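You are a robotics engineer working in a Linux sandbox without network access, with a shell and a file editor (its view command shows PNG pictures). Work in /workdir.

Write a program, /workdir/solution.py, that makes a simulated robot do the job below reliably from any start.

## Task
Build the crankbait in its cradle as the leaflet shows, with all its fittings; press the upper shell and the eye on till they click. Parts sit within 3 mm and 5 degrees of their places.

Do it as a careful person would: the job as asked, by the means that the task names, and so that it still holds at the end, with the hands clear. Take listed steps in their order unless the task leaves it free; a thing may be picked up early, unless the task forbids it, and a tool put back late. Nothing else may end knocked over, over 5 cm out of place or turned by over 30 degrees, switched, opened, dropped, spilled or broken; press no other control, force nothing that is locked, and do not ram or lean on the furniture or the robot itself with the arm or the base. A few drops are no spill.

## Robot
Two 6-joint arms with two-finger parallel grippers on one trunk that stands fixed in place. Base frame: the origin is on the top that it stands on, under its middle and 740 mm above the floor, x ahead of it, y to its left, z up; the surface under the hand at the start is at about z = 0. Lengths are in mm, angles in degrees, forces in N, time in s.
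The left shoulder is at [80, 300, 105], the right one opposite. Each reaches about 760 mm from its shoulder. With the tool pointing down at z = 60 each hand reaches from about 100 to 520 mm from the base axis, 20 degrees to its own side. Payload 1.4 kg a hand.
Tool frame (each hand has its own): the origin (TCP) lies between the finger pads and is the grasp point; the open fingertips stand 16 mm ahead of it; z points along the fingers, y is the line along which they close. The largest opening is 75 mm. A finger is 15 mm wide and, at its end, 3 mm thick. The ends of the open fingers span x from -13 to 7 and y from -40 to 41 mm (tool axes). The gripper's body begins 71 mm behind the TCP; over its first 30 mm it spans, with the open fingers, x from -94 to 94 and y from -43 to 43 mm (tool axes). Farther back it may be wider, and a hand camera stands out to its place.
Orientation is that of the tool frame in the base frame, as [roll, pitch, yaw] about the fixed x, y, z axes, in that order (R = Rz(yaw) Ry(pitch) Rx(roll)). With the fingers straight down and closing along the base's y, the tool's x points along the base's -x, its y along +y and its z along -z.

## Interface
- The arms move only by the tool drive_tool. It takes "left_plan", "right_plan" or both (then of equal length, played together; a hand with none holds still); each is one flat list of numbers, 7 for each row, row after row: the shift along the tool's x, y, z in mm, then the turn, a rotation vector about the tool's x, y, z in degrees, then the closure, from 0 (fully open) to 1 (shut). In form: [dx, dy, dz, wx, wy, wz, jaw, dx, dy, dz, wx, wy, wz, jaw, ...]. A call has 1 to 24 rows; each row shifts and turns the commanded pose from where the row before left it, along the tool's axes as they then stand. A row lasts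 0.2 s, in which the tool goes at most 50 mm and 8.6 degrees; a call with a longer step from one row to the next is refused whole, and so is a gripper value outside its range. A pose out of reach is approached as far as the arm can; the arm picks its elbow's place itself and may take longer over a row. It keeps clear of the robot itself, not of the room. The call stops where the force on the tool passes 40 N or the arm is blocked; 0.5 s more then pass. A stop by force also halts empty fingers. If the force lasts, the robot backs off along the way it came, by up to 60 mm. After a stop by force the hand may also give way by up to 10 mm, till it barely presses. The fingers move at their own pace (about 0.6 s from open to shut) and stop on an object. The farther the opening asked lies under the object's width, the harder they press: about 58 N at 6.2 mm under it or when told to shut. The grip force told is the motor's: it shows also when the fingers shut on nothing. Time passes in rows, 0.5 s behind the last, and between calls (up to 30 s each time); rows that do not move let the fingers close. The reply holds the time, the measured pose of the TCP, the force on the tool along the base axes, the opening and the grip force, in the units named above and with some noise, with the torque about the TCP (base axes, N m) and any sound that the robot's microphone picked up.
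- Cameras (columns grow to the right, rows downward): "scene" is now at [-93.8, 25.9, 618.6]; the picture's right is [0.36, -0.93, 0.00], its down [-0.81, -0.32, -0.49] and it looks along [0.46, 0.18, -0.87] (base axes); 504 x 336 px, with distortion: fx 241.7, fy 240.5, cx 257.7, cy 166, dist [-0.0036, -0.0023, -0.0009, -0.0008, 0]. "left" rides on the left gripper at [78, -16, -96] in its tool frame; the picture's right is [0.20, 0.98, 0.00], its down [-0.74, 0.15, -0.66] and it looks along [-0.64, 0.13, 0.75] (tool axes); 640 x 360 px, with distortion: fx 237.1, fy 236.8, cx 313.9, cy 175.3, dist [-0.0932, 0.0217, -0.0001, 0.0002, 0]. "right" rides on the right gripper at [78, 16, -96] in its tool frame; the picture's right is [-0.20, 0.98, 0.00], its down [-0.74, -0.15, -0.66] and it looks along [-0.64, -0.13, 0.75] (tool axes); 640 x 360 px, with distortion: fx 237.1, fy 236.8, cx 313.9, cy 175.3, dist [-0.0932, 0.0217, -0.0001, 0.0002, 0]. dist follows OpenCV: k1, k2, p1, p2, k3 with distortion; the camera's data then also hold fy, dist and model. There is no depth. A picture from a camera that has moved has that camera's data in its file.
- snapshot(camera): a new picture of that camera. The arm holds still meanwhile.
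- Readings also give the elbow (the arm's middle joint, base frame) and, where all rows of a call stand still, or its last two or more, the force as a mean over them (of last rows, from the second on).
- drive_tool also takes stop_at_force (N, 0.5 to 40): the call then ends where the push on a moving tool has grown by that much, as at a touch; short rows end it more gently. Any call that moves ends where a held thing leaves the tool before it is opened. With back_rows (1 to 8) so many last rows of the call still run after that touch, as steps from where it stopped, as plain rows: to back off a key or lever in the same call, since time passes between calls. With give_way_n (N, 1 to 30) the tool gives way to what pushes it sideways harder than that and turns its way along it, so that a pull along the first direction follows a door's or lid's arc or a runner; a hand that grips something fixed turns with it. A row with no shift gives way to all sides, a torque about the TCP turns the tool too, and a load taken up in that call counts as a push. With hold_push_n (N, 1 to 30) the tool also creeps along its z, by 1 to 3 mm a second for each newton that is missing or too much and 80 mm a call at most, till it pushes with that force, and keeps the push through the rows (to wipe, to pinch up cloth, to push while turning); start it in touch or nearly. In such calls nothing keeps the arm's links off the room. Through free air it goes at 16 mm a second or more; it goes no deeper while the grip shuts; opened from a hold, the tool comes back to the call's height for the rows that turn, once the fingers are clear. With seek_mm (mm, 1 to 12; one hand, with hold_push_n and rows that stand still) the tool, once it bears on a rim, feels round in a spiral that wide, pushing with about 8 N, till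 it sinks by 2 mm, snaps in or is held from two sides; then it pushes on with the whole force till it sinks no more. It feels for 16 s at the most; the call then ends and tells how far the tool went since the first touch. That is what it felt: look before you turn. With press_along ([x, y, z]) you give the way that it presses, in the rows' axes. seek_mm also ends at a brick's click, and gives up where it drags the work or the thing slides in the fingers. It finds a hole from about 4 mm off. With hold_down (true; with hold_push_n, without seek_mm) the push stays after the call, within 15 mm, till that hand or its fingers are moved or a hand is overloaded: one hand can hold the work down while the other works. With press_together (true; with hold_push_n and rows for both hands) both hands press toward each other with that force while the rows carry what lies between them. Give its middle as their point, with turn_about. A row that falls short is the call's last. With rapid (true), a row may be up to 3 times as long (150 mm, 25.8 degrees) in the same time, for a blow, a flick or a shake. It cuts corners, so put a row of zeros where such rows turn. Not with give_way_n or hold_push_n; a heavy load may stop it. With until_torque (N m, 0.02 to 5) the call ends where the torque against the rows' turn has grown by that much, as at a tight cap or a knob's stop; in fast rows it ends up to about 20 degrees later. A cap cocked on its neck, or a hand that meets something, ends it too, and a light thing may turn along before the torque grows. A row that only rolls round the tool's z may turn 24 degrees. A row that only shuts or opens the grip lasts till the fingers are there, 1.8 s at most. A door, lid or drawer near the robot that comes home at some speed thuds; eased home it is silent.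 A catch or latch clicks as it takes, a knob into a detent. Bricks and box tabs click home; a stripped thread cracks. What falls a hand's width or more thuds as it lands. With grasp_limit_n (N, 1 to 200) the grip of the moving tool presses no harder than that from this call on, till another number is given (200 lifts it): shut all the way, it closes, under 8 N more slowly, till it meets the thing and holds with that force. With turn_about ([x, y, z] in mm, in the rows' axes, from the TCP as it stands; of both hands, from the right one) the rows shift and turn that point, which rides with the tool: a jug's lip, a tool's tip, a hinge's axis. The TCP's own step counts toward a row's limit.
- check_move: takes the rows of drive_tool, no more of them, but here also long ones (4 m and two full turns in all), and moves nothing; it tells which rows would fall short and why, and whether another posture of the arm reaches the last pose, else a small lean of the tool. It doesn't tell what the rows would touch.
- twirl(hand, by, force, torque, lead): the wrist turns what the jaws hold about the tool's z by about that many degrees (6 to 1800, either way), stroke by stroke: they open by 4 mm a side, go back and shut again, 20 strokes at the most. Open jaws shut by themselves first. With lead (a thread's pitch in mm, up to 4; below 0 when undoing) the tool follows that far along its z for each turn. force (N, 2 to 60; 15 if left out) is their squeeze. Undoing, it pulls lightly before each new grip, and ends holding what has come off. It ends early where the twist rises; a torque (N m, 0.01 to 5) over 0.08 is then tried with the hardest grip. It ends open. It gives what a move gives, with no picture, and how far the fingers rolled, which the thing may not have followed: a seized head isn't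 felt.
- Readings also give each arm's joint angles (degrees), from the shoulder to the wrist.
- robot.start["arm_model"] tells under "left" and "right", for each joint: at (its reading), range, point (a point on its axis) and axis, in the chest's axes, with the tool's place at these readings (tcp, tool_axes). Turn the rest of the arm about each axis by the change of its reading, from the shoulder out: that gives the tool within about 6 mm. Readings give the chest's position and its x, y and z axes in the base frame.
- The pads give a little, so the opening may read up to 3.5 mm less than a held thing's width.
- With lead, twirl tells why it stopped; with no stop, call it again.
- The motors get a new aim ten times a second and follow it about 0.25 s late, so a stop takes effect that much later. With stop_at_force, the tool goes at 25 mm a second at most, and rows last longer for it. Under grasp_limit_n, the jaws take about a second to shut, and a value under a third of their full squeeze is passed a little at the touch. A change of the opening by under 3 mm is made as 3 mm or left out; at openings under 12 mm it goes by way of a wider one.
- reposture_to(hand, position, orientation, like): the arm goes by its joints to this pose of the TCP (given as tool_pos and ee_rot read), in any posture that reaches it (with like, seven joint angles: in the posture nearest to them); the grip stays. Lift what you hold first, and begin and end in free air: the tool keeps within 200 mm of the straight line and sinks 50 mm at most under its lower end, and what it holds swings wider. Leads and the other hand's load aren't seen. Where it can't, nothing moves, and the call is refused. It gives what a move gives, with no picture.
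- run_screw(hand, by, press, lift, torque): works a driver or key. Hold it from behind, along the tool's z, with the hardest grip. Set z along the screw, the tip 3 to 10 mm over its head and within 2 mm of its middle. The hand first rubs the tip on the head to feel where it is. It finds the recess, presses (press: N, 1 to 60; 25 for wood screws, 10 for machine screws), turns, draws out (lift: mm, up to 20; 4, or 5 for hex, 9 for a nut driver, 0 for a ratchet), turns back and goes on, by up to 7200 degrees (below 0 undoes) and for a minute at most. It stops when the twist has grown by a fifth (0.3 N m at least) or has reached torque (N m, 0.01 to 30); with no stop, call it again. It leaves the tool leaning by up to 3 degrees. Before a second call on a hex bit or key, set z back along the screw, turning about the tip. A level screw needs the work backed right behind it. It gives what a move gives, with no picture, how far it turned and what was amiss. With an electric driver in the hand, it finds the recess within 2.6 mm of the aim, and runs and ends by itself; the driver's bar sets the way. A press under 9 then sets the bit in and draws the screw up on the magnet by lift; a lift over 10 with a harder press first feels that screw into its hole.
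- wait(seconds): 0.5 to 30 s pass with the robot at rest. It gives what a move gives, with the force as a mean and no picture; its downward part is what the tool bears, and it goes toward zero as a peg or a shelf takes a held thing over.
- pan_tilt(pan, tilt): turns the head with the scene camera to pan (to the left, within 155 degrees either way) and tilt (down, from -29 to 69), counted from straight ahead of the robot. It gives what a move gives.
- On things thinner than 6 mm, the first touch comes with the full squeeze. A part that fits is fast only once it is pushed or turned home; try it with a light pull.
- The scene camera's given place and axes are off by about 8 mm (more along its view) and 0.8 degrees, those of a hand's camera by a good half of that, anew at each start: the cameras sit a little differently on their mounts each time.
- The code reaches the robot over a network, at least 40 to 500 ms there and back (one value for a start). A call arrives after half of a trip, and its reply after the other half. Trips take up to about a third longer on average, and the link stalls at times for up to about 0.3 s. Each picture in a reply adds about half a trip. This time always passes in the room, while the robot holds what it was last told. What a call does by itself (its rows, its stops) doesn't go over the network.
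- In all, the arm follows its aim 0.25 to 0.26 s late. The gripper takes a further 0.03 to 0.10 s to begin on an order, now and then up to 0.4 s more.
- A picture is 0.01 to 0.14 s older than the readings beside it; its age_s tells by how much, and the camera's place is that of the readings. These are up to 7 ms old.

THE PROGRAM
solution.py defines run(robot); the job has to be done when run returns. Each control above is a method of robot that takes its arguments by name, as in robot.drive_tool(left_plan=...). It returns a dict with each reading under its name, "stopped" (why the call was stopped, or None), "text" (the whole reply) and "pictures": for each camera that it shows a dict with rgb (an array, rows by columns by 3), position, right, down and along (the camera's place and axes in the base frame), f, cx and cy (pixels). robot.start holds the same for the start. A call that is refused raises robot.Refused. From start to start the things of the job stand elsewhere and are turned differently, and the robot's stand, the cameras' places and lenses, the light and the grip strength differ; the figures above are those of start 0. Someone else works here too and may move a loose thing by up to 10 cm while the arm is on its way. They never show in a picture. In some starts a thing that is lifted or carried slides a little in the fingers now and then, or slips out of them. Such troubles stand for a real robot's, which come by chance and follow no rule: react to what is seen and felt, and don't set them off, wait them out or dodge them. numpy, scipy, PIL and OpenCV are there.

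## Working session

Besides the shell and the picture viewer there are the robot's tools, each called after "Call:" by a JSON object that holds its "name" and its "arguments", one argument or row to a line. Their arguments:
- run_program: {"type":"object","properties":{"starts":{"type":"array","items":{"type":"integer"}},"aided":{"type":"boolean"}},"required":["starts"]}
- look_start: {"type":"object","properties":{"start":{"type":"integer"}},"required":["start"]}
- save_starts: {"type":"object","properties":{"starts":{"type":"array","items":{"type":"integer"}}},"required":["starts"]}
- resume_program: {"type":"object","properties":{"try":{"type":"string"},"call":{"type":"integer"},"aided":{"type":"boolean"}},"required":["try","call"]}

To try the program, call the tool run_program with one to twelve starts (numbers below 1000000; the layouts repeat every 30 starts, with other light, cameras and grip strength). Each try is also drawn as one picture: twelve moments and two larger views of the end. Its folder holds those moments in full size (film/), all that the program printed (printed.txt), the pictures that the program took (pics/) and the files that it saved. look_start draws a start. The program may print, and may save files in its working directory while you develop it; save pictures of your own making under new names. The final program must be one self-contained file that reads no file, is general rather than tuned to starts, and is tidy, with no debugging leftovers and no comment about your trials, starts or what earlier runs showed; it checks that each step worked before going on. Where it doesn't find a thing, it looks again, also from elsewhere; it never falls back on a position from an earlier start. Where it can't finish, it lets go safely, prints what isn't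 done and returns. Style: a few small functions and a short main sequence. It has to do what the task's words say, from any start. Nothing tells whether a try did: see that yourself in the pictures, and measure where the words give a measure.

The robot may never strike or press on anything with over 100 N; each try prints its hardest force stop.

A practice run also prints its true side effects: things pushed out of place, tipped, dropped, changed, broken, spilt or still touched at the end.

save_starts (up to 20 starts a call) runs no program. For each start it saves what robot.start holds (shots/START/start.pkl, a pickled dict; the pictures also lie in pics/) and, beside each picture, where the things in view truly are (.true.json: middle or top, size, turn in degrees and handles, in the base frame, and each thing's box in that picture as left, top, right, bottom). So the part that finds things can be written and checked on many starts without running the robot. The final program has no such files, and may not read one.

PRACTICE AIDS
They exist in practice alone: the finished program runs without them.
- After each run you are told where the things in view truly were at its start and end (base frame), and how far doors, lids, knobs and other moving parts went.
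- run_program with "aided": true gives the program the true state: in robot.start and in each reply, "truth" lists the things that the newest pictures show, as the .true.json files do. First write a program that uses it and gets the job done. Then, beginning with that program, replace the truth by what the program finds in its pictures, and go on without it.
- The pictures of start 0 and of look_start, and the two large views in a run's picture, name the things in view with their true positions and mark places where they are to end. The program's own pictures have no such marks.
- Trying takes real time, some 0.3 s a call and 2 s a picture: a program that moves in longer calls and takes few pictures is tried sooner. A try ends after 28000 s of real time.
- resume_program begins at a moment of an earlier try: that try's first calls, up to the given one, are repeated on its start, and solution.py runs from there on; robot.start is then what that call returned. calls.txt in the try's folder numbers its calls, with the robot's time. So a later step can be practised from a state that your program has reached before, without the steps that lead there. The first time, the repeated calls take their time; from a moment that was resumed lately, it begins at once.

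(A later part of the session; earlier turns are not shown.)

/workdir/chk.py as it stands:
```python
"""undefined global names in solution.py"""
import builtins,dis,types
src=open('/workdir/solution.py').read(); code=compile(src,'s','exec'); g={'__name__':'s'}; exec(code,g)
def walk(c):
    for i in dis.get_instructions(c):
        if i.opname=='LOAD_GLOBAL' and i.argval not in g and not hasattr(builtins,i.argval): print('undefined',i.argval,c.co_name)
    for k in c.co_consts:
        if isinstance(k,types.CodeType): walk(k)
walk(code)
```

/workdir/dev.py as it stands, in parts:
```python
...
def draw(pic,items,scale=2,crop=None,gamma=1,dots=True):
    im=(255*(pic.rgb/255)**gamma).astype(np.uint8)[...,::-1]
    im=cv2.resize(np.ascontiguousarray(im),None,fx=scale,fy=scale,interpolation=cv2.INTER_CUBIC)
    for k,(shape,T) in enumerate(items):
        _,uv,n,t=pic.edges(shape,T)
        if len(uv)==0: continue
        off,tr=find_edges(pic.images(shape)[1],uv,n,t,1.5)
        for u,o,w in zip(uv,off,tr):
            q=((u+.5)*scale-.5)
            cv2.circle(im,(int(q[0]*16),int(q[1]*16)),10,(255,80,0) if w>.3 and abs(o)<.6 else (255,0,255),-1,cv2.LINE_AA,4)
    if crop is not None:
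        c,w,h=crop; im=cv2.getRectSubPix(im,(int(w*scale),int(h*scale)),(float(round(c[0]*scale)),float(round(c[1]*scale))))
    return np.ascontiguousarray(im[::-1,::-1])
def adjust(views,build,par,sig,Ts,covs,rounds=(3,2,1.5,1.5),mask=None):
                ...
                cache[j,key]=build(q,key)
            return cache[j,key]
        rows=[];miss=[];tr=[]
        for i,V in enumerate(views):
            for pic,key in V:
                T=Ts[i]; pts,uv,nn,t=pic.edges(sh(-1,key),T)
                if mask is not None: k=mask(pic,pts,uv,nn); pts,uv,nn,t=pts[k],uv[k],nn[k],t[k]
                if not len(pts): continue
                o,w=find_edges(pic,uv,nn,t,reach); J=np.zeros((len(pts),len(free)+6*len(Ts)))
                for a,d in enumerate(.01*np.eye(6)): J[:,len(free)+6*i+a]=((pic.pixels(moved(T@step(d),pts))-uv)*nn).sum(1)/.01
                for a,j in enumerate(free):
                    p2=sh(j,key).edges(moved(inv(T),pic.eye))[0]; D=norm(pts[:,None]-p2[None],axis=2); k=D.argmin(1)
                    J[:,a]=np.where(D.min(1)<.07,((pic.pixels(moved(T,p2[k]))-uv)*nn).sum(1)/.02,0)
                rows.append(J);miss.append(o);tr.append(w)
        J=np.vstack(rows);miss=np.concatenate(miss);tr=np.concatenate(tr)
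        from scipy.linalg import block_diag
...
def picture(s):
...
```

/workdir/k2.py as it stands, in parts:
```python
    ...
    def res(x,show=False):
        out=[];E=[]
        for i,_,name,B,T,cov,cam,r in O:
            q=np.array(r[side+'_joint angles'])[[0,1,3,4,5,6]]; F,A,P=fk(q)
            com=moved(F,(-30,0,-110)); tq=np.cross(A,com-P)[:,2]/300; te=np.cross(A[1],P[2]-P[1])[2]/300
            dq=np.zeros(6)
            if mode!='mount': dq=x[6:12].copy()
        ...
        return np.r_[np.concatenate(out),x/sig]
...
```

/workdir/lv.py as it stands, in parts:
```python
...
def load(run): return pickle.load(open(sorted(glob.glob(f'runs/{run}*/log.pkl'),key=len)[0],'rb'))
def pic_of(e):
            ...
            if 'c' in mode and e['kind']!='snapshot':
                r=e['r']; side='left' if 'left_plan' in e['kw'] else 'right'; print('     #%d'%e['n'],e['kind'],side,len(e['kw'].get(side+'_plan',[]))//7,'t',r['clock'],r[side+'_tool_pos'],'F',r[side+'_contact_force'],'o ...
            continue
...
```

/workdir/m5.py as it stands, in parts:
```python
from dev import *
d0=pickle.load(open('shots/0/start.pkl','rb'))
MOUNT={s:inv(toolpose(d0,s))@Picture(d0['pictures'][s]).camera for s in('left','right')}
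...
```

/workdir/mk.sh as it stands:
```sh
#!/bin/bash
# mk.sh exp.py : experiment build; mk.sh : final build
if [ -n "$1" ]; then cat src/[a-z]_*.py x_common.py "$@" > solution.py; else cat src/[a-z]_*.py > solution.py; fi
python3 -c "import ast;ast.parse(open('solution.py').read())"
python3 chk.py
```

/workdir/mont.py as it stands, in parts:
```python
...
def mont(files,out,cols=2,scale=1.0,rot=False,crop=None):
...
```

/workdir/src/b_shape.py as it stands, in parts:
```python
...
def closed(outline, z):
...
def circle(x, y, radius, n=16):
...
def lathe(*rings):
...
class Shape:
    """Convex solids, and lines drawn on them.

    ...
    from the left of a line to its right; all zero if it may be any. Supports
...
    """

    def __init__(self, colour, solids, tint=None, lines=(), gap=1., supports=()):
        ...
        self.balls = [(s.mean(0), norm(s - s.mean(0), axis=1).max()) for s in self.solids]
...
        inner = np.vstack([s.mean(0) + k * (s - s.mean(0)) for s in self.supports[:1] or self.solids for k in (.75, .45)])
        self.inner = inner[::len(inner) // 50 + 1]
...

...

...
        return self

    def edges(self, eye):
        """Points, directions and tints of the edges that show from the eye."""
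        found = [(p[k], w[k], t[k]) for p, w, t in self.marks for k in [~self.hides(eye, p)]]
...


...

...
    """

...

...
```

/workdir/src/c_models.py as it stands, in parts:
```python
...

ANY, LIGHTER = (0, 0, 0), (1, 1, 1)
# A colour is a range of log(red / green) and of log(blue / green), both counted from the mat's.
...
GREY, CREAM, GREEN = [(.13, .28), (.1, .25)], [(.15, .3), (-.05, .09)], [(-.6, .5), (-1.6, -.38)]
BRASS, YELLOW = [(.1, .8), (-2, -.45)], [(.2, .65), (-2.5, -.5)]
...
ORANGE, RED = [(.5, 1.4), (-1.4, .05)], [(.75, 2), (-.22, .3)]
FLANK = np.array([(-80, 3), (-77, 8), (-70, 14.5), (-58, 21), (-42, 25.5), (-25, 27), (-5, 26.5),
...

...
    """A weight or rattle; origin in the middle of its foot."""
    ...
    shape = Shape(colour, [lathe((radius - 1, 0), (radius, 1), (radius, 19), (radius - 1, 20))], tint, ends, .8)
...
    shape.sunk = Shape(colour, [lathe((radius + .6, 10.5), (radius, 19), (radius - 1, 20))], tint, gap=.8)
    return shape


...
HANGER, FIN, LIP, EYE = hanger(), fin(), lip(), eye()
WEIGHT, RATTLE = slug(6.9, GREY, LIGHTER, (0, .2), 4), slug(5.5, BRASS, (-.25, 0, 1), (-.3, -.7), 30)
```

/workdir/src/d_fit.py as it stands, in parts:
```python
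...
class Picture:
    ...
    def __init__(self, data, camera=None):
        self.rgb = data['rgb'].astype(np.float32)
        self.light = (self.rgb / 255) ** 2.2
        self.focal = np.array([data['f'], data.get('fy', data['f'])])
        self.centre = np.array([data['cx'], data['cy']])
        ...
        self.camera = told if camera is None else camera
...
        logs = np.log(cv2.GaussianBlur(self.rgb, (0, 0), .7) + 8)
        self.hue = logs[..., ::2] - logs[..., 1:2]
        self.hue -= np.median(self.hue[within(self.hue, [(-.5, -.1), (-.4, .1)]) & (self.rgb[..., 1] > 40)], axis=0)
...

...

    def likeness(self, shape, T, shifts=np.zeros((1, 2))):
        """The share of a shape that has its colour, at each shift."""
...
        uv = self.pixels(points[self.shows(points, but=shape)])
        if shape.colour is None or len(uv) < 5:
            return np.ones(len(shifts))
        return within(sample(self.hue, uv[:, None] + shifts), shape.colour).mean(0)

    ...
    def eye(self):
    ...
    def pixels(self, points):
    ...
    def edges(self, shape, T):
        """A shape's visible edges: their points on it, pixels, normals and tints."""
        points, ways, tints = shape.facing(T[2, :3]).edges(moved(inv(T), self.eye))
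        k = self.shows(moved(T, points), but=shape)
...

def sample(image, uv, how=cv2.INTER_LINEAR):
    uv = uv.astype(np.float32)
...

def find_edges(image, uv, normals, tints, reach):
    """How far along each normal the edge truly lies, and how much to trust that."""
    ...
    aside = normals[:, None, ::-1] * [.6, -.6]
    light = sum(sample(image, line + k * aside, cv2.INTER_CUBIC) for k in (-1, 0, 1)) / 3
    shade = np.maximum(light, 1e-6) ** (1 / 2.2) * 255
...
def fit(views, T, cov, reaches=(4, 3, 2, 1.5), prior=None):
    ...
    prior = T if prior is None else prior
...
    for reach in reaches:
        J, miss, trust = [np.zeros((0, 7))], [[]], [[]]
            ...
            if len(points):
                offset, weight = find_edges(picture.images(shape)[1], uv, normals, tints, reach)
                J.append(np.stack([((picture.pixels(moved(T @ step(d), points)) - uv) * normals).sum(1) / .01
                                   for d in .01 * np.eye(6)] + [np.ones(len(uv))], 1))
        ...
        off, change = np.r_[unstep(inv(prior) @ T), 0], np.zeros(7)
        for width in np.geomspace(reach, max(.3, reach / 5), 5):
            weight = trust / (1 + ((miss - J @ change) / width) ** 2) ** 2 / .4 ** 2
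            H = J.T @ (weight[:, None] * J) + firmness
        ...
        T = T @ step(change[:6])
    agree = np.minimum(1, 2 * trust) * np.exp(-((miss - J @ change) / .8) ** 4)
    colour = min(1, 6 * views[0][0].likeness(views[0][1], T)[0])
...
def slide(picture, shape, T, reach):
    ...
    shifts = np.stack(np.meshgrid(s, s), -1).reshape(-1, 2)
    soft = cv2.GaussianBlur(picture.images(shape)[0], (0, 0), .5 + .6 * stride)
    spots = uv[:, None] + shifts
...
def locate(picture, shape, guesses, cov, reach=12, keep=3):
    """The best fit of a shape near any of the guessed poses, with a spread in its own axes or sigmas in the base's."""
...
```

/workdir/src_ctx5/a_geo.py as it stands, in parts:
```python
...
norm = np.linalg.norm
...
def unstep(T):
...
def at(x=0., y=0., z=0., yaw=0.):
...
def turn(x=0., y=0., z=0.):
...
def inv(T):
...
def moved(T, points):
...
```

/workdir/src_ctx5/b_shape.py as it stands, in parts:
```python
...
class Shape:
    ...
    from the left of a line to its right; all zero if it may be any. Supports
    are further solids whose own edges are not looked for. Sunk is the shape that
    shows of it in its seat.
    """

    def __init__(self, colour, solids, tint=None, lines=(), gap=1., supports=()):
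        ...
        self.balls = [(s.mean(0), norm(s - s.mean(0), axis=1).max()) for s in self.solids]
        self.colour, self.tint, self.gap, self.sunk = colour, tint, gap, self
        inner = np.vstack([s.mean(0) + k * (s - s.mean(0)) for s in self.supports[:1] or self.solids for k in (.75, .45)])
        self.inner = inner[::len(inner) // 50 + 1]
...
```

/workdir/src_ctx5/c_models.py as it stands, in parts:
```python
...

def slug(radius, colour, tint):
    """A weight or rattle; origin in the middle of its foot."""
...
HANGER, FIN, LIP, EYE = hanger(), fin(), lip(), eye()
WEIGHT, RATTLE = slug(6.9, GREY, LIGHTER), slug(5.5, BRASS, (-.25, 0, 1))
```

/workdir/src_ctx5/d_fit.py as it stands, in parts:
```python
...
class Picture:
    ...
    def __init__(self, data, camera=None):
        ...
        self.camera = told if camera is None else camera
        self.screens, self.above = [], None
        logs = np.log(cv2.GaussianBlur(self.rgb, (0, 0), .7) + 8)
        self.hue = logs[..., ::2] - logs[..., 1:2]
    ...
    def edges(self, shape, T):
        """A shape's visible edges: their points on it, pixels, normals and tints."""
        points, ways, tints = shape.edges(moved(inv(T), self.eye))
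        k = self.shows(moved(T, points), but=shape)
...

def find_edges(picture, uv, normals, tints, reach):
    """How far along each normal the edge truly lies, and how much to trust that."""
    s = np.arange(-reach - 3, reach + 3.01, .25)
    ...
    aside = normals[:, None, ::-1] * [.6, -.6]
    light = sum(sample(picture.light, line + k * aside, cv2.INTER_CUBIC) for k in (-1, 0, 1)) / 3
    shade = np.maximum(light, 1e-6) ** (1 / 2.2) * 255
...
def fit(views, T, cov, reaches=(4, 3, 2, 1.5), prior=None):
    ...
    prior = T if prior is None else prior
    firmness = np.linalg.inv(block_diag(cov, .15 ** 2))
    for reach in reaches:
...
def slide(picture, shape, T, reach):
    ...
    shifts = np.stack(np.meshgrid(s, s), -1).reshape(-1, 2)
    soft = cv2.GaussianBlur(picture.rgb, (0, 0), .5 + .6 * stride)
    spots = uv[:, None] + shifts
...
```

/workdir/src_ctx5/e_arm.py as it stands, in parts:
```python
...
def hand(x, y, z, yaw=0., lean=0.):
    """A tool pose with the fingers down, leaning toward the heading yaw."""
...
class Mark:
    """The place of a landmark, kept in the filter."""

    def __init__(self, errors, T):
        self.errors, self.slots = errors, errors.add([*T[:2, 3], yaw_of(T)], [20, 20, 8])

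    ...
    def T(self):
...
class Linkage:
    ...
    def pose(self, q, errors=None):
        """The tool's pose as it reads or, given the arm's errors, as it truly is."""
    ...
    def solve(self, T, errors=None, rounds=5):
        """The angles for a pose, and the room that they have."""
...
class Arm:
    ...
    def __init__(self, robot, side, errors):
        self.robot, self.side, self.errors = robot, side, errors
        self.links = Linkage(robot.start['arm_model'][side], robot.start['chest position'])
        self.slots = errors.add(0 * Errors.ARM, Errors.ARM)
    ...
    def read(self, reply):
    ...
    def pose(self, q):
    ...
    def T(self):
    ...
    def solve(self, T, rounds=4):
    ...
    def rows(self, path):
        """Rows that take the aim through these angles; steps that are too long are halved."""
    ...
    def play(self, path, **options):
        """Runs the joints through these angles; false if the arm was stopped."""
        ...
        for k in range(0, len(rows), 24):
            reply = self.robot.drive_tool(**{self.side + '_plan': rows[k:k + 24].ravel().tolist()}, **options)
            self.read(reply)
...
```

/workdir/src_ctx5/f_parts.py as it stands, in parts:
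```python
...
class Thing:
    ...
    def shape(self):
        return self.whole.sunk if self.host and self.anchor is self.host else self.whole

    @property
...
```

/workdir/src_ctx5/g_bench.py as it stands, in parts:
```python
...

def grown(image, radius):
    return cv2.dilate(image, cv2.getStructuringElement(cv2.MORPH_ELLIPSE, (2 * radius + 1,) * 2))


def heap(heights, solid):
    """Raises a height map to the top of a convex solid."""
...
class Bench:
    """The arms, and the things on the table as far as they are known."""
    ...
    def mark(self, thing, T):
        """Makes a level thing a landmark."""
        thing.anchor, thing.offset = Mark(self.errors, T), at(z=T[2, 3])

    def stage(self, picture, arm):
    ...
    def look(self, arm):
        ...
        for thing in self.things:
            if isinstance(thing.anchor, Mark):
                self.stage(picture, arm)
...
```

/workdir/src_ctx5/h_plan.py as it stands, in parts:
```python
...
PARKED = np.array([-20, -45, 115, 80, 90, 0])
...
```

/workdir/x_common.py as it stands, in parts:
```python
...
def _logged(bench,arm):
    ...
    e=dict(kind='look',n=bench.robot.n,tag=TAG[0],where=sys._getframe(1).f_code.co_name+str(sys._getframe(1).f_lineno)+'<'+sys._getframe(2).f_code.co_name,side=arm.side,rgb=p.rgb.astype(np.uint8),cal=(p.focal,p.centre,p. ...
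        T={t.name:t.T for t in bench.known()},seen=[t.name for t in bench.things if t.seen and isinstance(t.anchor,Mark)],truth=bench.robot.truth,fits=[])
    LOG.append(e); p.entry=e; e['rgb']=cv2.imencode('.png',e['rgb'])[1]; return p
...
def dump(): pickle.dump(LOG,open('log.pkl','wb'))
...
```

View /workdir/v/a.png

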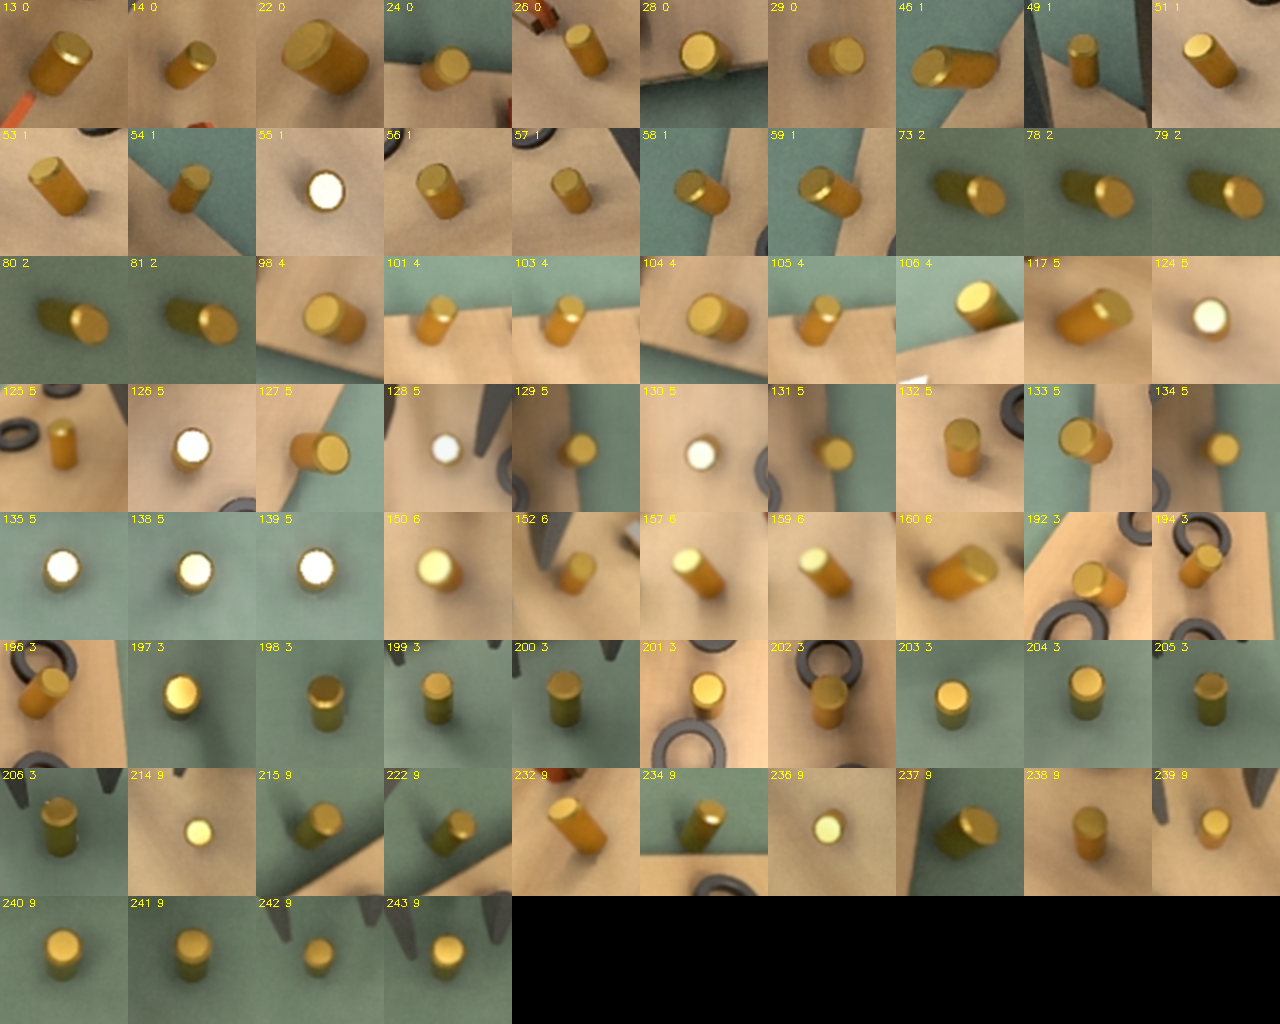

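```bash
cd /workdir && cp -r src src_ctx5 && python3 - <<'E'
import re
def sub(f,a,b):
    s=open('src/'+f).read(); assert s.count(a)==1,(f,a,s.count(a)); open('src/'+f,'w').write(s.replace(a,b))
sub('b_shape.py','''    are further solids whose own edges are not looked for. Sunk is the shape that
    shows of it in its seat.
''','''    are further solids whose own edges are not looked for. Loose and sunk are the
    shapes that show of it on the table and in its seat.
''')
sub('b_shape.py','''        self.colour, self.tint, self.gap, self.sunk = colour, tint, gap, self
''','''        self.colour, self.tint, self.gap, self.loose, self.sunk = colour, tint, gap, self, self
''')
sub('b_shape.py','''    def edges(self, eye):
''','''    def facing(self, up):
        return self

    def edges(self, eye):
''')
s=open('src/b_shape.py').read().rstrip('\n')+'''


class Metal(Shape):
    """A solid that mirrors its surroundings, so that only its hue tells it from them.

    The ramp is the range of blueness from the ground's to its own, which it has
    down to a depth under its top.
    """

    def __init__(self, colour, solid, ramp, depth):
        super().__init__(colour, [solid], (-1, -1, -1), gap=.8)
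        self.ramp, self.depth = ramp, depth

    def facing(self, up):
        heights = self.corners @ up
        return Shape(self.colour, [self.corners[heights > heights.max() - self.depth]], self.tint, gap=self.gap)
'''
open('src/b_shape.py','w').write(s)
sub('c_models.py','''def slug(radius, colour, tint):''','''def slug(radius, colour, tint, *sheen):''')
sub('c_models.py','''    shape.sunk =''','''    shape.loose = Metal(colour, shape.corners, *sheen)
    shape.sunk =''')
sub('c_models.py','''slug(6.9, GREY, LIGHTER), slug(5.5, BRASS, (-.25, 0, 1))''','''slug(6.9, GREY, LIGHTER, (0, .2), 4), slug(5.5, BRASS, (-.25, 0, 1), (-.3, -.7), 30)''')
sub('d_fit.py','''        self.screens, self.above = [], None
''','''        self.screens, self.above, self.tinges = [], None, {}
''')
sub('d_fit.py','''axis=0)

    def likeness(self, shape, T, shifts=np.zeros((1, 2))):
        """The share of a shape that has its colour, at each shift."""
        points = moved(T, shape.inner)
''','''axis=0)
        self.hue[self.rgb[..., 1] > 248] = GLARE

    def images(self, shape):
        """What to look for a shape's edges in: an image, and the same in linear light."""
        if not isinstance(shape, Metal):
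            return self.rgb, self.light
        if shape not in self.tinges:
            tinge = np.dstack([np.interp((self.hue[..., 1] - shape.ramp[0]) / np.diff(shape.ramp), (0, 1), (180, 220))] * 3)
            self.tinges[shape] = np.float32(tinge), np.float32(tinge / 255) ** 2.2
        return self.tinges[shape]

    def likeness(self, shape, T, shifts=np.zeros((1, 2))):
        """The share of a shape that has its colour, at each shift."""
        points = moved(T, shape.facing(T[2, :3]).inner)
''')
sub('d_fit.py','shape.edges(moved(inv(T), self.eye))','shape.facing(T[2, :3]).edges(moved(inv(T), self.eye))')
sub('d_fit.py','def find_edges(picture, uv,','def find_edges(image, uv,')
sub('d_fit.py','sample(picture.light, line','sample(image, line')
sub('d_fit.py','find_edges(picture, uv, normals, tints, reach)\n                J','find_edges(picture.images(shape)[1], uv, normals, tints, reach)\n                J')
sub('d_fit.py','cv2.GaussianBlur(picture.rgb, (0, 0), .5','cv2.GaussianBlur(picture.images(shape)[0], (0, 0), .5')
sub('d_fit.py','block_diag(cov, .15 ** 2)','block_diag(cov, (.5 if isinstance(views[0][1], Metal) else .15) ** 2)')
sub('c_models.py','''ORANGE, RED =''','''GLARE = (.25, -.8)
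ORANGE, RED =''')
s=open('dev.py').read().replace('find_edges(pic,','find_edges(pic.images(shape)[1],',1); open('dev.py','w').write(s)
E
cat > w5.py <<'E'
from lv import *
D=pickle.load(open('ds.pkl','rb'))
name=sys.argv[1]; rows=[]; ims=[]; near='-f' not in sys.argv
s=(WEIGHT if name=='ballast' else RATTLE).loose
for i,o in enumerate(D):
    if o['name']!=name or (o['d']<200)!=near: continue
    p=pic_of(o['e']); c=moved(o['T'],[0,0,10]); r=7 if name=='ballast' else 5.5; res={}
    ray=c-p.eye
    for k in 'SL':
        z=o['floor']+(10 if k[0]=='S' else r); m=p.eye+ray*(z-p.eye[2])/ray[2]
        G=[at(*m)@at(z=-10)] if k[0]=='S' else [at(*m,y)@turn(y=90)@at(z=-10) for y in range(0,180,30)]
        res[k]=locate(p,s,G,(8,8,1.5,3,3,12),12)
    f=res['SL'[int(o['lie'])]]
    rows.append([i,o['lie']]+[f.score for f in res.values()])
    im=draw(p,[(s,f.T)],3,(p.pixels(c),52,52),.8); cv2.putText(im,'%d S%.2f L%.2f'%(i,res['S'].score,res['L'].score),(2,10),0,.35,(0,255,255),1); ims.append((f.score,im))
R=np.array(rows)
for lie in(0,1):
    if (R[:,1]==lie).any(): print('lie' if lie else 'stand'); print(np.percentile(R[R[:,1]==lie,2:],[0,10,50,90,100],axis=0).T)
mont([im for _,im in sorted(ims,key=lambda x:x[0])[:32]],'v/%s.png'%name,8)
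E
(time python3 w5.py ballast) 2>&1 | grep -v '^$\|user\|sys' & python3 w5.py rattle; wait
```

```text
stand
[[0.58 0.82 0.95 1.   1.  ]
 [0.26 0.29 0.38 0.47 0.62]]
lie
[[0.32 0.37 0.47 0.54 0.55]
 [0.5  0.56 0.61 0.66 0.74]]
real	0m34.404s
stand
[[0.   0.62 0.88 1.   1.  ]
 [0.   0.31 0.54 0.9  0.97]]
```

View /workdir/v/ballast.png

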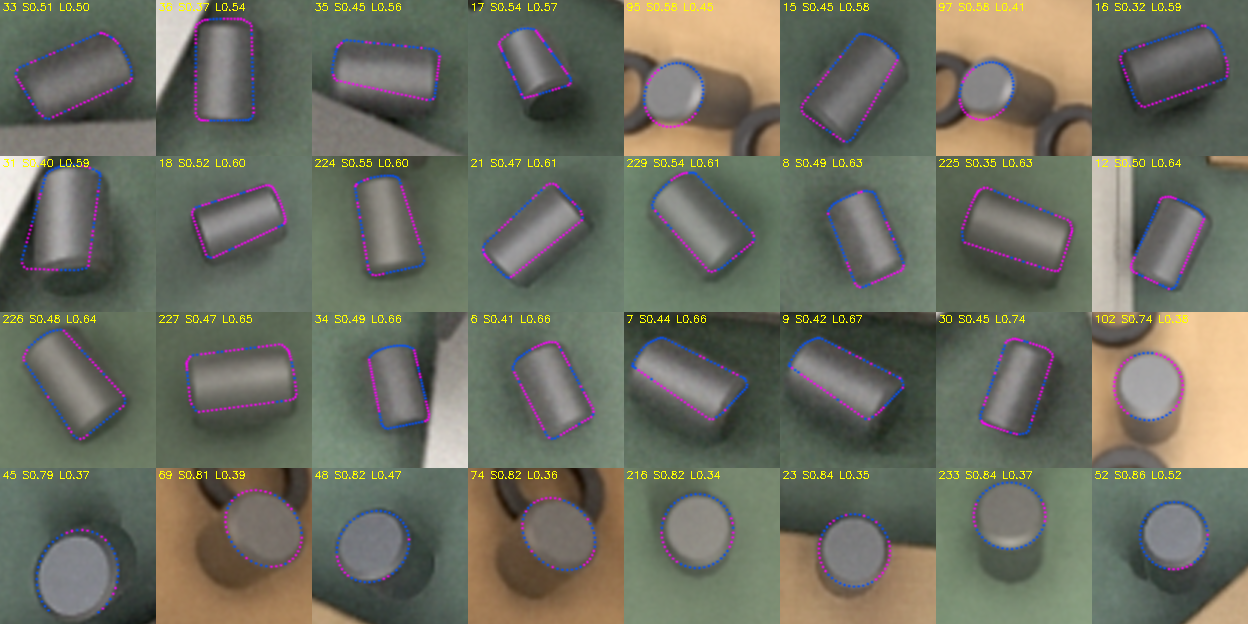

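View /workdir/v/rattle.png

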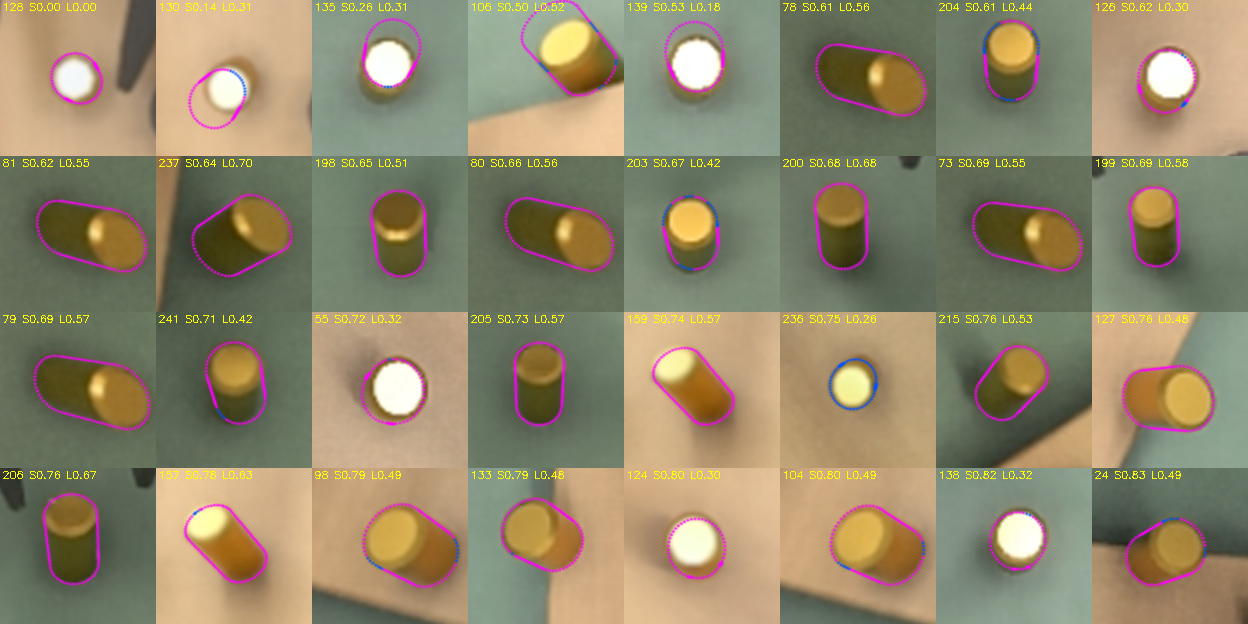

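```bash
cd /workdir && cat > w6.py <<'E'
from lv import *
D=pickle.load(open('ds.pkl','rb'))
r=5.5; body=[lathe((r-1,0),(r,1),(r,19),(r-1,20))]
def disc(r,t,z=20): rim=circle(0,0,r,24); return [(closed(rim,z),t),(closed(rim[::-1],20-z),t)]
V={'R0':RATTLE,'any':Shape(BRASS,body,ANY,gap=.8),'anyd':Shape(BRASS,body,ANY,disc(4.7,ANY),.8),'paint':RATTLE,'paint2':RATTLE}
rows=[]; ims=[]
for i,o in enumerate(D):
    if o['name']!='rattle' or o['d']>200: continue
    p=pic_of(o['e']); c=moved(o['T'],[0,0,10]); res={}; rgb=p.rgb.copy()
    for k,s in V.items():
        if k=='paint':
            q=rgb.copy(); g=np.clip((rgb[...,1]-225)/20,0,1); q[...,2]*=1-cv2.GaussianBlur(grown(g,1),(0,0),.7); p.rgb=q; p.light=(q/255)**2.2
        if k=='paint2':
            q=rgb.copy(); g=grown(np.uint8(rgb.min(2)>215),2)>0; q[g,2]=np.minimum(q[g,2],2*np.median(q[g,2].min(initial=255))-q[g,2]).clip(0); p.rgb=q; p.light=(q/255)**2.2
        res[k]=locate(p,s,[o['T']],(8,8,1.5,3,3,12),12)
    p.rgb=rgb; p.light=(rgb/255)**2.2
    rows.append([f.score for f in res.values()])
    ims.append((res['R0'].score,[cv2.putText(draw(p,[(V[k],f.T)],2,(p.pixels(c),48,48),.8),'%s %.2f'%(k,f.score),(2,10),0,.35,(0,255,255),1) for k,f in res.items()]))
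print(list(V)); print(np.percentile(rows,[0,5,10,25,50,90],axis=0).T)
ims=[x[1] for x in sorted(ims,key=lambda x:x[0])[:13]]
mont([ims[i][j] for j in range(len(V)) for i in range(13)],'v/a.png',13)
E
python3 w6.py
```

```text
['R0', 'any', 'anyd', 'paint', 'paint2']
[[0.   0.62 0.77 0.88 0.95 0.99]
 [0.   0.54 0.65 0.76 0.83 0.95]
 [0.   0.56 0.62 0.68 0.76 0.89]
 [0.   0.66 0.77 0.87 0.93 0.99]
 [0.   0.62 0.73 0.86 0.93 0.99]]
```

View /workdir/v/a.png

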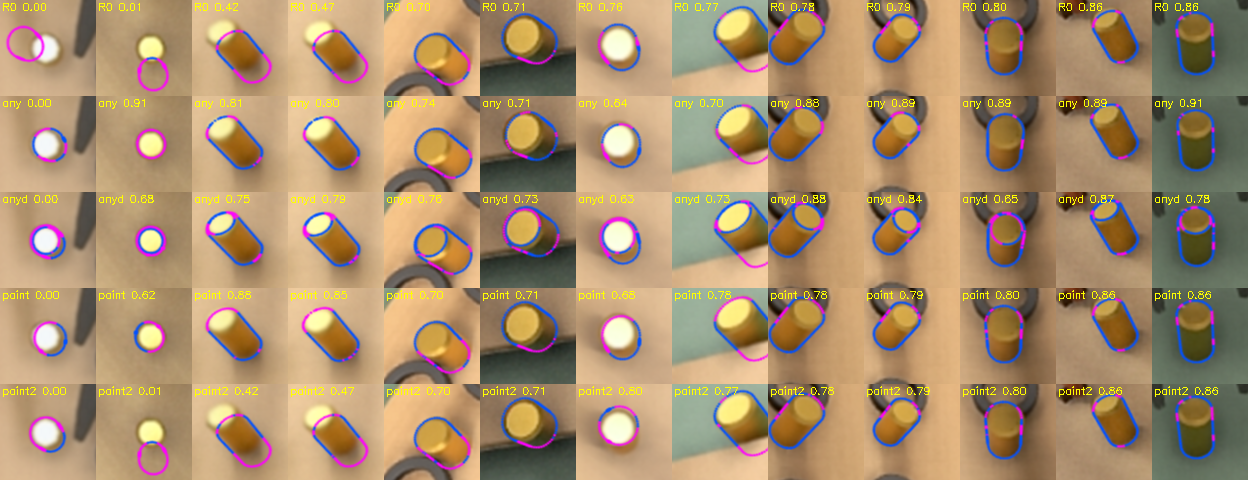

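```bash
cd /workdir && python3 - <<'E'
from lv import *
D=pickle.load(open('ds.pkl','rb'))
for i in (55,124,126,128,130,135,138,139,157,214,236,106,100,102,191,150,197):
    o=D[i]; p=pic_of(o['e']); u=p.pixels(moved(o['T'],[0,0,20])).astype(int); w=p.rgb[u[1]-14:u[1]+14,u[0]-14:u[0]+14].reshape(-1,3)
    print(i,o['name'],np.median(w[np.argsort(-w[:,1])[:30]],axis=0),np.median(w,axis=0),'pic max',np.percentile(p.rgb.reshape(-1,3),99.99,axis=0),'share>225 %.3f'%(p.rgb[...,1]>225).mean())
E
```

```text
55 rattle [255. 255. 240.] [170. 140. 109.] pic max [255. 255. 255.] share>225 0.003
124 rattle [251. 255. 213.] [189. 151. 109.] pic max [254. 255. 255.] share>225 0.028
126 rattle [254. 255. 251.] [192. 156. 119.] pic max [255. 255. 255.] share>225 0.030
128 rattle [243. 247. 248.] [170. 138. 101.] pic max [246. 248. 249.] share>225 0.004
130 rattle [253.  255.  232.5] [202. 164. 124.] pic max [255. 255. 255.] share>225 0.007
135 rattle [254. 255. 251.] [111. 121. 103.] pic max [255. 255. 253.] share>225 0.021
138 rattle [255.  255.  221.5] [112. 123. 105.] pic max [255. 255. 255.] share>225 0.044
139 rattle [255. 255. 248.] [113. 123. 105.] pic max [255. 255. 255.] share>225 0.018
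157 rattle [255. 255. 157.] [210. 170. 122.] pic max [255. 255. 255.] share>225 0.036
214 rattle [255. 255. 152.] [160. 129.  90.] pic max [255. 255. 255.] share>225 0.017
236 rattle [245.  247.  152.5] [154. 123.  84.] pic max [248. 255. 246.] share>225 0.005
106 rattle [255.  239.  118.5] [136. 159. 133.] pic max [255. 255. 255.] share>225 0.077
100 ballast [255.  211.  158.5] [195.5 180.  140. ] pic max [255. 255. 255.] share>225 0.018
102 ballast [240. 192. 136.] [163.5 153.  132. ] pic max [255. 243. 197.] share>225 0.001
191 ballast [188. 181. 177.] [188.  162.  111.5] pic max [255. 255. 255.] share>225 0.081
150 rattle [255. 255. 171.] [165. 130.  83.] pic max [255. 255. 255.] share>225 0.057
197 rattle [255. 255. 140.] [71. 80. 60.] pic max [255. 255. 255.] share>225 0.064
```

```bash
cd /workdir && cat > ed.py <<'E'
def sub(f,a,b):
    s=open('/workdir/src/'+f).read(); assert s.count(a)==1,(f,a,s.count(a)); open('/workdir/src/'+f,'w').write(s.replace(a,b))
def swap(f,start,end,new):
    """replaces from the line beginning with start up to (not including) end; end None = end of file"""
    s=open('/workdir/src/'+f).read(); assert s.count(start)==1,(f,start,s.count(start)); i=s.index(start); j=len(s) if end is None else s.index(end,i+1)
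    open('/workdir/src/'+f,'w').write(s[:i]+new+s[j:])
E
python3 - <<'E'
from ed import *
swap('b_shape.py','class Metal(Shape):',None,'''class Steel(Shape):
    """A polished solid: its sides mirror the ground, and only what faces up shows grey, with a soft edge."""
    blur = 2

    def facing(self, up):
        heights = self.corners @ up
        return Shape(self.colour, [self.corners[heights > heights.max() - 4]], self.tint, gap=self.gap)
''')
sub('b_shape.py','''    shapes that show of it on the table and in its seat.
    """
''','''    shapes that show of it on the table and in its seat.
    """
    blur = 1
''')
sub('c_models.py','def slug(radius, colour, tint, *sheen):','def slug(radius, colour, tint):')
sub('c_models.py','''    shape.loose = Metal(colour, shape.corners, *sheen)
''','''    shape.loose = Steel(GREY, shape.solids, DARKER, gap=.8) if colour is GREY else shape
''')
sub('c_models.py','''slug(6.9, GREY, LIGHTER, (0, .2), 4), slug(5.5, BRASS, (-.25, 0, 1), (-.3, -.7), 30)''','''slug(6.9, GREY, LIGHTER), slug(5.5, BRASS, (-.25, 0, 1))''')
sub('c_models.py','ANY, LIGHTER = (0, 0, 0), (1, 1, 1)','ANY, LIGHTER, DARKER = (0, 0, 0), (1, 1, 1), (-1, -1, -1)')
sub('c_models.py','GLARE = (.25, -.8)\n','')
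sub('d_fit.py','''        self.light = (self.rgb / 255) ** 2.2
''','')
sub('d_fit.py','self.screens, self.above, self.tinges = [], None, {}','self.screens, self.above, self.filtered = [], None, {}')
swap('d_fit.py','        self.hue[self.rgb[..., 1] > 248] = GLARE','    def likeness','''        self.hue[self.rgb[..., 1] > 238] = np.mean(BRASS, 1)

    def images(self, shape):
        """The image to look for a shape's edges in, and the same in linear light.

        Steel is told by its hue alone, and brass gets its colour back where it glares.
        """
        kind = isinstance(shape, Steel), shape.colour is BRASS
        if kind not in self.filtered:
            image = self.rgb.copy()
            if isinstance(shape, Steel):
                image[:] = np.interp(self.hue[..., 1:], (0, .2), (180, 220))
            elif shape.colour is BRASS:
                image[..., 2] *= cv2.GaussianBlur(1 - grown(np.interp(image[..., 1], (225, 242), (0, 1)), 1), (0, 0), .7)
            self.filtered[kind] = image, (image / 255) ** 2.2
        return self.filtered[kind]

''')
sub('d_fit.py','''    firmness = np.linalg.inv(block_diag(cov, (.5 if isinstance(views[0][1], Metal) else .15) ** 2))
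''','''    blur = views[0][1].blur
    firmness = np.linalg.inv(block_diag(cov, .15 ** 2 * blur ** 4))
''')
sub('d_fit.py','''        for width in np.geomspace(reach, max(.3, reach / 5), 5):
            weight = trust / (1 + ((miss - J @ change) / width) ** 2) ** 2 / .4 ** 2''','''        for width in blur * np.geomspace(reach, max(.3, reach / 5), 5):
            weight = trust / (1 + ((miss - J @ change) / width) ** 2) ** 2 / (.4 * blur ** 2) ** 2''')
sub('d_fit.py','(miss - J @ change) / .8) ** 4','(miss - J @ change) / (.8 * blur)) ** 4')
sub('d_fit.py','tints, reach)\n                J','tints, reach + blur - 1)\n                J')
sub('g_bench.py','''def grown(image, radius):
    return cv2.dilate(image, cv2.getStructuringElement(cv2.MORPH_ELLIPSE, (2 * radius + 1,) * 2))


''','')
sub('d_fit.py','''def sample(image''','''def grown(image, radius):
    return cv2.dilate(image, cv2.getStructuringElement(cv2.MORPH_ELLIPSE, (2 * radius + 1,) * 2))


def sample(image''')
# landmarks
sub('g_bench.py','''        thing.anchor, thing.offset = Mark(self.errors, T), at(z=T[2, 3])
''','''        thing.anchor, thing.offset = Mark(self.errors, T, thing), at(z=T[2, 3])
''')
sub('g_bench.py','if isinstance(thing.anchor, Mark):','if isinstance(thing.anchor, Mark) and thing.anchor.thing is thing:')
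sub('e_arm.py','''    def __init__(self, errors, T):
        self.errors, self.slots = errors, errors.add''','''    def __init__(self, errors, T, thing):
        self.errors, self.thing, self.slots = errors, thing, errors.add''')
sub('f_parts.py','''        return self.whole.sunk if self.host and self.anchor is self.host else self.whole
''','''        if isinstance(self.anchor, Arm):
            return self.whole
        return self.whole.sunk if self.host and self.anchor is self.host else self.whole.loose
''')
E
sed -i "s/if t.seen and isinstance(t.anchor,Mark)/if t.seen/" x_common.py
(time python3 w5.py ballast) 2>&1 | grep -v '^$\|user\|sys' & python3 w5.py rattle; wait
```

```text
stand
[[0.67 0.8  0.93 0.99 1.  ]
 [0.24 0.36 0.64 0.83 0.95]]
stand
[[0.71 0.94 0.99 1.   1.  ]
 [0.43 0.45 0.52 0.63 0.74]]
lie
[[0.54 0.56 0.63 0.69 0.71]
 [0.71 0.75 0.8  0.88 0.94]]
real	0m36.199s
```

```bash
cd /workdir && python3 - <<'E'
from lv import *
import collections
c=collections.Counter()
for run in sorted(glob.glob('runs/01[67]*')):
    L=load(run[5:]); k=0
    for e in L:
        if e['kind']=='drive_tool' and (e['r']['stopped'] or 'short' in e['r']['text'] or 'reach' in e['r']['text']):
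            side='left' if 'left_plan' in e['kw'] else 'right'; k+=1
            if k<3: print(run[5:],e['n'],e['tag'],side,e['r'][side+'_tool_pos'],e['r'][side+'_joint angles'],repr(e['r']['text'][:330]))
    Q=np.array([e['r'][s+'_joint angles'] for e in L if e['kind']=='drive_tool' for s in('left','right')]); print(run,Q.min(0),Q.max(0))
st=pickle.load(open('shots/0/start.pkl','rb')); print(st['arm_model']['left']['range'], st['arm_model']['left']['point'])
E
```

```text
016_start3 641 hanger 1 right [330.6, -86.7, 52.6] [44.1, 27.3, 0.0, 87.8, 68.6, 91.0, -47.4] 'clock: 1648.9\nleft_tool_pos: [175.8, 340.6, 202.0]\nleft_ee_rot: [180.0, 30.2, -159.9]\nleft_contact_force: [-0.5, -0.3, 0.0]\nleft_moment: [0.0, 0.01, -0.02]\nleft_opening: 11.9\nleft_grasp_force: 0.1\nleft_joint angles: [-18.9, -45.6, 0.0, 115.1, 80.3, 90.6, 1.0]\nleft_elbow: [-99.0, 244.8, 289.8]\nright_tool_pos: [330.6, -86.7, 52.6]'
016_start3 700 hanger 1 right [198.1, -32.9, 22.1] [65.0, 13.1, 0.0, 113.0, 47.8, 86.8, -28.9] 'clock: 1796.9\nleft_tool_pos: [175.8, 340.5, 202.0]\nleft_ee_rot: [-180.0, 30.2, -160.0]\nleft_contact_force: [-0.7, 0.9, -0.9]\nleft_mean force: [0.02, -0.12, 0.08]\nleft_moment: [0.03, 0.01, 0.01]\nleft_opening: 11.9\nleft_grasp_force: 0.0\nleft_joint angles: [-18.8, -45.6, 0.0, 115.1, 80.3, 90.6, 1.1]\nleft_elbow: [-99.8, 246.2, 289.8'
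runs/016_start3 [-107.6  -45.7    0.    40.1   42.8   61.  -109.6] [ 85.5  50.4   0.  156.5  86.4 126.7 108.7]
016_start9 223 weight 1 right [193.3, -11.0, 24.4] [77.0, 16.3, 0.0, 111.1, 54.1, 126.8, 79.8] 'clock: 606.2\nleft_tool_pos: [177.5, 343.0, 202.7]\nleft_ee_rot: [179.7, 30.3, -159.7]\nleft_contact_force: [0.7, -0.6, 0.1]\nleft_moment: [0.0, 0.01, 0.01]\nleft_opening: 26.6\nleft_grasp_force: 0.0\nleft_joint angles: [-19.3, -45.1, 0.0, 114.8, 80.0, 90.9, 0.9]\nleft_elbow: [-98.0, 245.1, 290.9]\nright_tool_pos: [193.3, -11.0, 24.4]\nri'
016_start9 224 weight 1 right [193.3, -11.0, 24.4] [77.0, 16.3, 0.0, 111.1, 54.1, 126.9, 79.8] 'clock: 607.2\nleft_tool_pos: [177.5, 343.0, 202.7]\nleft_ee_rot: [179.7, 30.3, -159.7]\nleft_contact_force: [-0.1, 0.0, -0.7]\nleft_moment: [0.02, -0.01, 0.07]\nleft_opening: 26.6\nleft_grasp_force: 0.0\nleft_joint angles: [-19.3, -45.1, 0.0, 114.8, 80.0, 90.9, 0.9]\nleft_elbow: [-98.0, 245.1, 290.9]\nright_tool_pos: [193.3, -11.0, 24.4]'
runs/016_start9 [-103.3  -45.4    0.    42.    -2.4   41.5 -113.5] [107.6  55.9   0.  159.2  87.1 126.9 111.9]
runs/017_start0 [-126.1  -45.6    0.    29.4   41.4   60.4 -110.6] [101.7  55.9   0.  141.3  86.5 134.2 110.8]
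runs/017_start1 [ -98.2  -45.6    0.    45.8   52.6   59.3 -105.1] [ 79.2  49.    0.  140.7  86.3 118.6 109.4]
017_start10 81 lower shell left [155.8, 181.6, 58.8] [13.9, -41.4, 0.0, 151.2, 62.9, 72.4, 86.3] 'clock: 202.7\nleft_tool_pos: [155.8, 181.6, 58.8]\nleft_ee_rot: [-171.2, -16.9, -110.0]\nleft_contact_force: [2.2, 1.6, 1.6]\nleft_moment: [0.04, 0.0, -0.01]\nleft_opening: 53.2\nleft_grasp_force: 39.7\nleft_joint angles: [13.9, -41.4, 0.0, 151.2, 62.9, 72.4, 86.3]\nleft_elbow: [-90.1, 336.9, 303.2]\nleft hand out of reach, approached as'
017_start10 83 lower shell left [152.6, 178.7, 86.2] [15.1, -42.1, 0.0, 145.3, 69.4, 72.1, 87.4] 'clock: 210.5\nleft_tool_pos: [152.6, 178.7, 86.2]\nleft_ee_rot: [-171.5, -17.4, -110.2]\nleft_contact_force: [0.6, 0.2, -0.2]\nleft_moment: [0.03, 0.03, -0.02]\nleft_opening: 53.2\nleft_grasp_force: 39.8\nleft_joint angles: [15.1, -42.1, 0.0, 145.3, 69.4, 72.1, 87.4]\nleft_elbow: [-92.0, 341.0, 300.9]\nleft hand out of reach, approached '
runs/017_start10 [ -98.4  -45.4    0.    39.1   50.7   61.  -104.9] [ 75.2  54.8   0.  151.2  81.8 139.8 105.7]
runs/017_start2 [ -82.9  -45.5    0.    36.6   56.4   62.8 -107. ] [ 77.2  54.    0.  123.9  87.3 132.9 107.3]
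runs/017_start4 [-108.1  -46.2    0.    36.6   48.6   59.1 -114.3] [104.2  54.6   0.  140.3  85.7 133.  111. ]
017_start5 239 rattle 1 right [305.8, 190.7, 47.7] [52.9, 51.3, 0.0, 56.6, 60.3, 67.6, 115.1] 'clock: 557.0\nleft_tool_pos: [177.6, 341.6, 204.4]\nleft_ee_rot: [179.8, 30.3, -159.7]\nleft_contact_force: [-0.1, -0.1, 0.5]\nleft_mean force: [0.41, -0.36, 0.4]\nleft_moment: [-0.01, 0.02, -0.02]\nleft_opening: 24.6\nleft_grasp_force: 0.0\nleft_joint angles: [-18.6, -45.0, 0.0, 114.4, 80.3, 91.0, 1.4]\nleft_elbow: [-97.9, 246.9, 291.9]'
runs/017_start5 [-104.1  -46.1    0.    32.7   49.4   57.7 -116.3] [101.8  59.5   0.  127.1  85.2 136.2 116.9]
runs/017_start6 [-107.6  -46.     0.    33.6   40.3   44.7 -109. ] [ 96.4  51.9   0.  139.5  82.  119.3 112.1]
runs/017_start7 [-103.3  -45.2    0.    41.4   47.7   59.2 -103. ] [104.8  46.3   0.  124.8  84.7 117.  110.7]
[[-148.0, 173.0], [-88.0, 118.0], [0.0, 0.0], [2.0, 175.0], [-88.0, 88.0], [2.0, 178.0], [-118.0, 118.0]] [[60.0, 300.0, -40.9], [80.0, 299.8, 0.0], [80.0, 299.8, 0.0], [191.9, 298.9, 239.2], [443.9, 296.7, 250.4], [482.5, 296.4, 175.9], [442.6, 296.2, 141.1]]
```

```bash
cd /workdir && cat > x7.py <<'E'

def run(robot):
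    bench=Bench(robot); rng=np.random.default_rng(int(robot.start['left_tool_pos'][0]*10)); out=[]
    for arm,other in (bench.arms,bench.arms[::-1]):
        s=1 if arm.side=='left' else -1
        other.play(np.linspace(other.aim,PARKED,12)); 
        arm.play(np.linspace(arm.aim,arm.solve(hand(300,s*200,100))[0],12))
        start=arm.links.pose(arm.aim); n=0
        while n<220:
            T=hand(rng.uniform(90,300),s*rng.uniform(-120,480),rng.uniform(10,160),rng.uniform(0,360),rng.uniform(-30,55))
            q,room=arm.links.solve(T)
            if room<0: continue
            if q[2]<135 and norm(T[:2,3])>220 and rng.random()<.9: continue
            path=arm.links.pose(np.linspace(arm.aim,q,13)); rows=[[*unstep(inv(a)@b),0] for a,b in zip(path,path[1:])]
            r=robot.check_move(**{arm.side+'_plan':np.ravel(rows).tolist()}); n+=1
            out.append((arm.side,q,T,path,r['text']))
    pickle.dump(out,open('log.pkl','wb')); print(out[0][-1]); print(max((o[-1] for o in out),key=len))
E
./mk.sh x7.py
```

```text
(no output)
```

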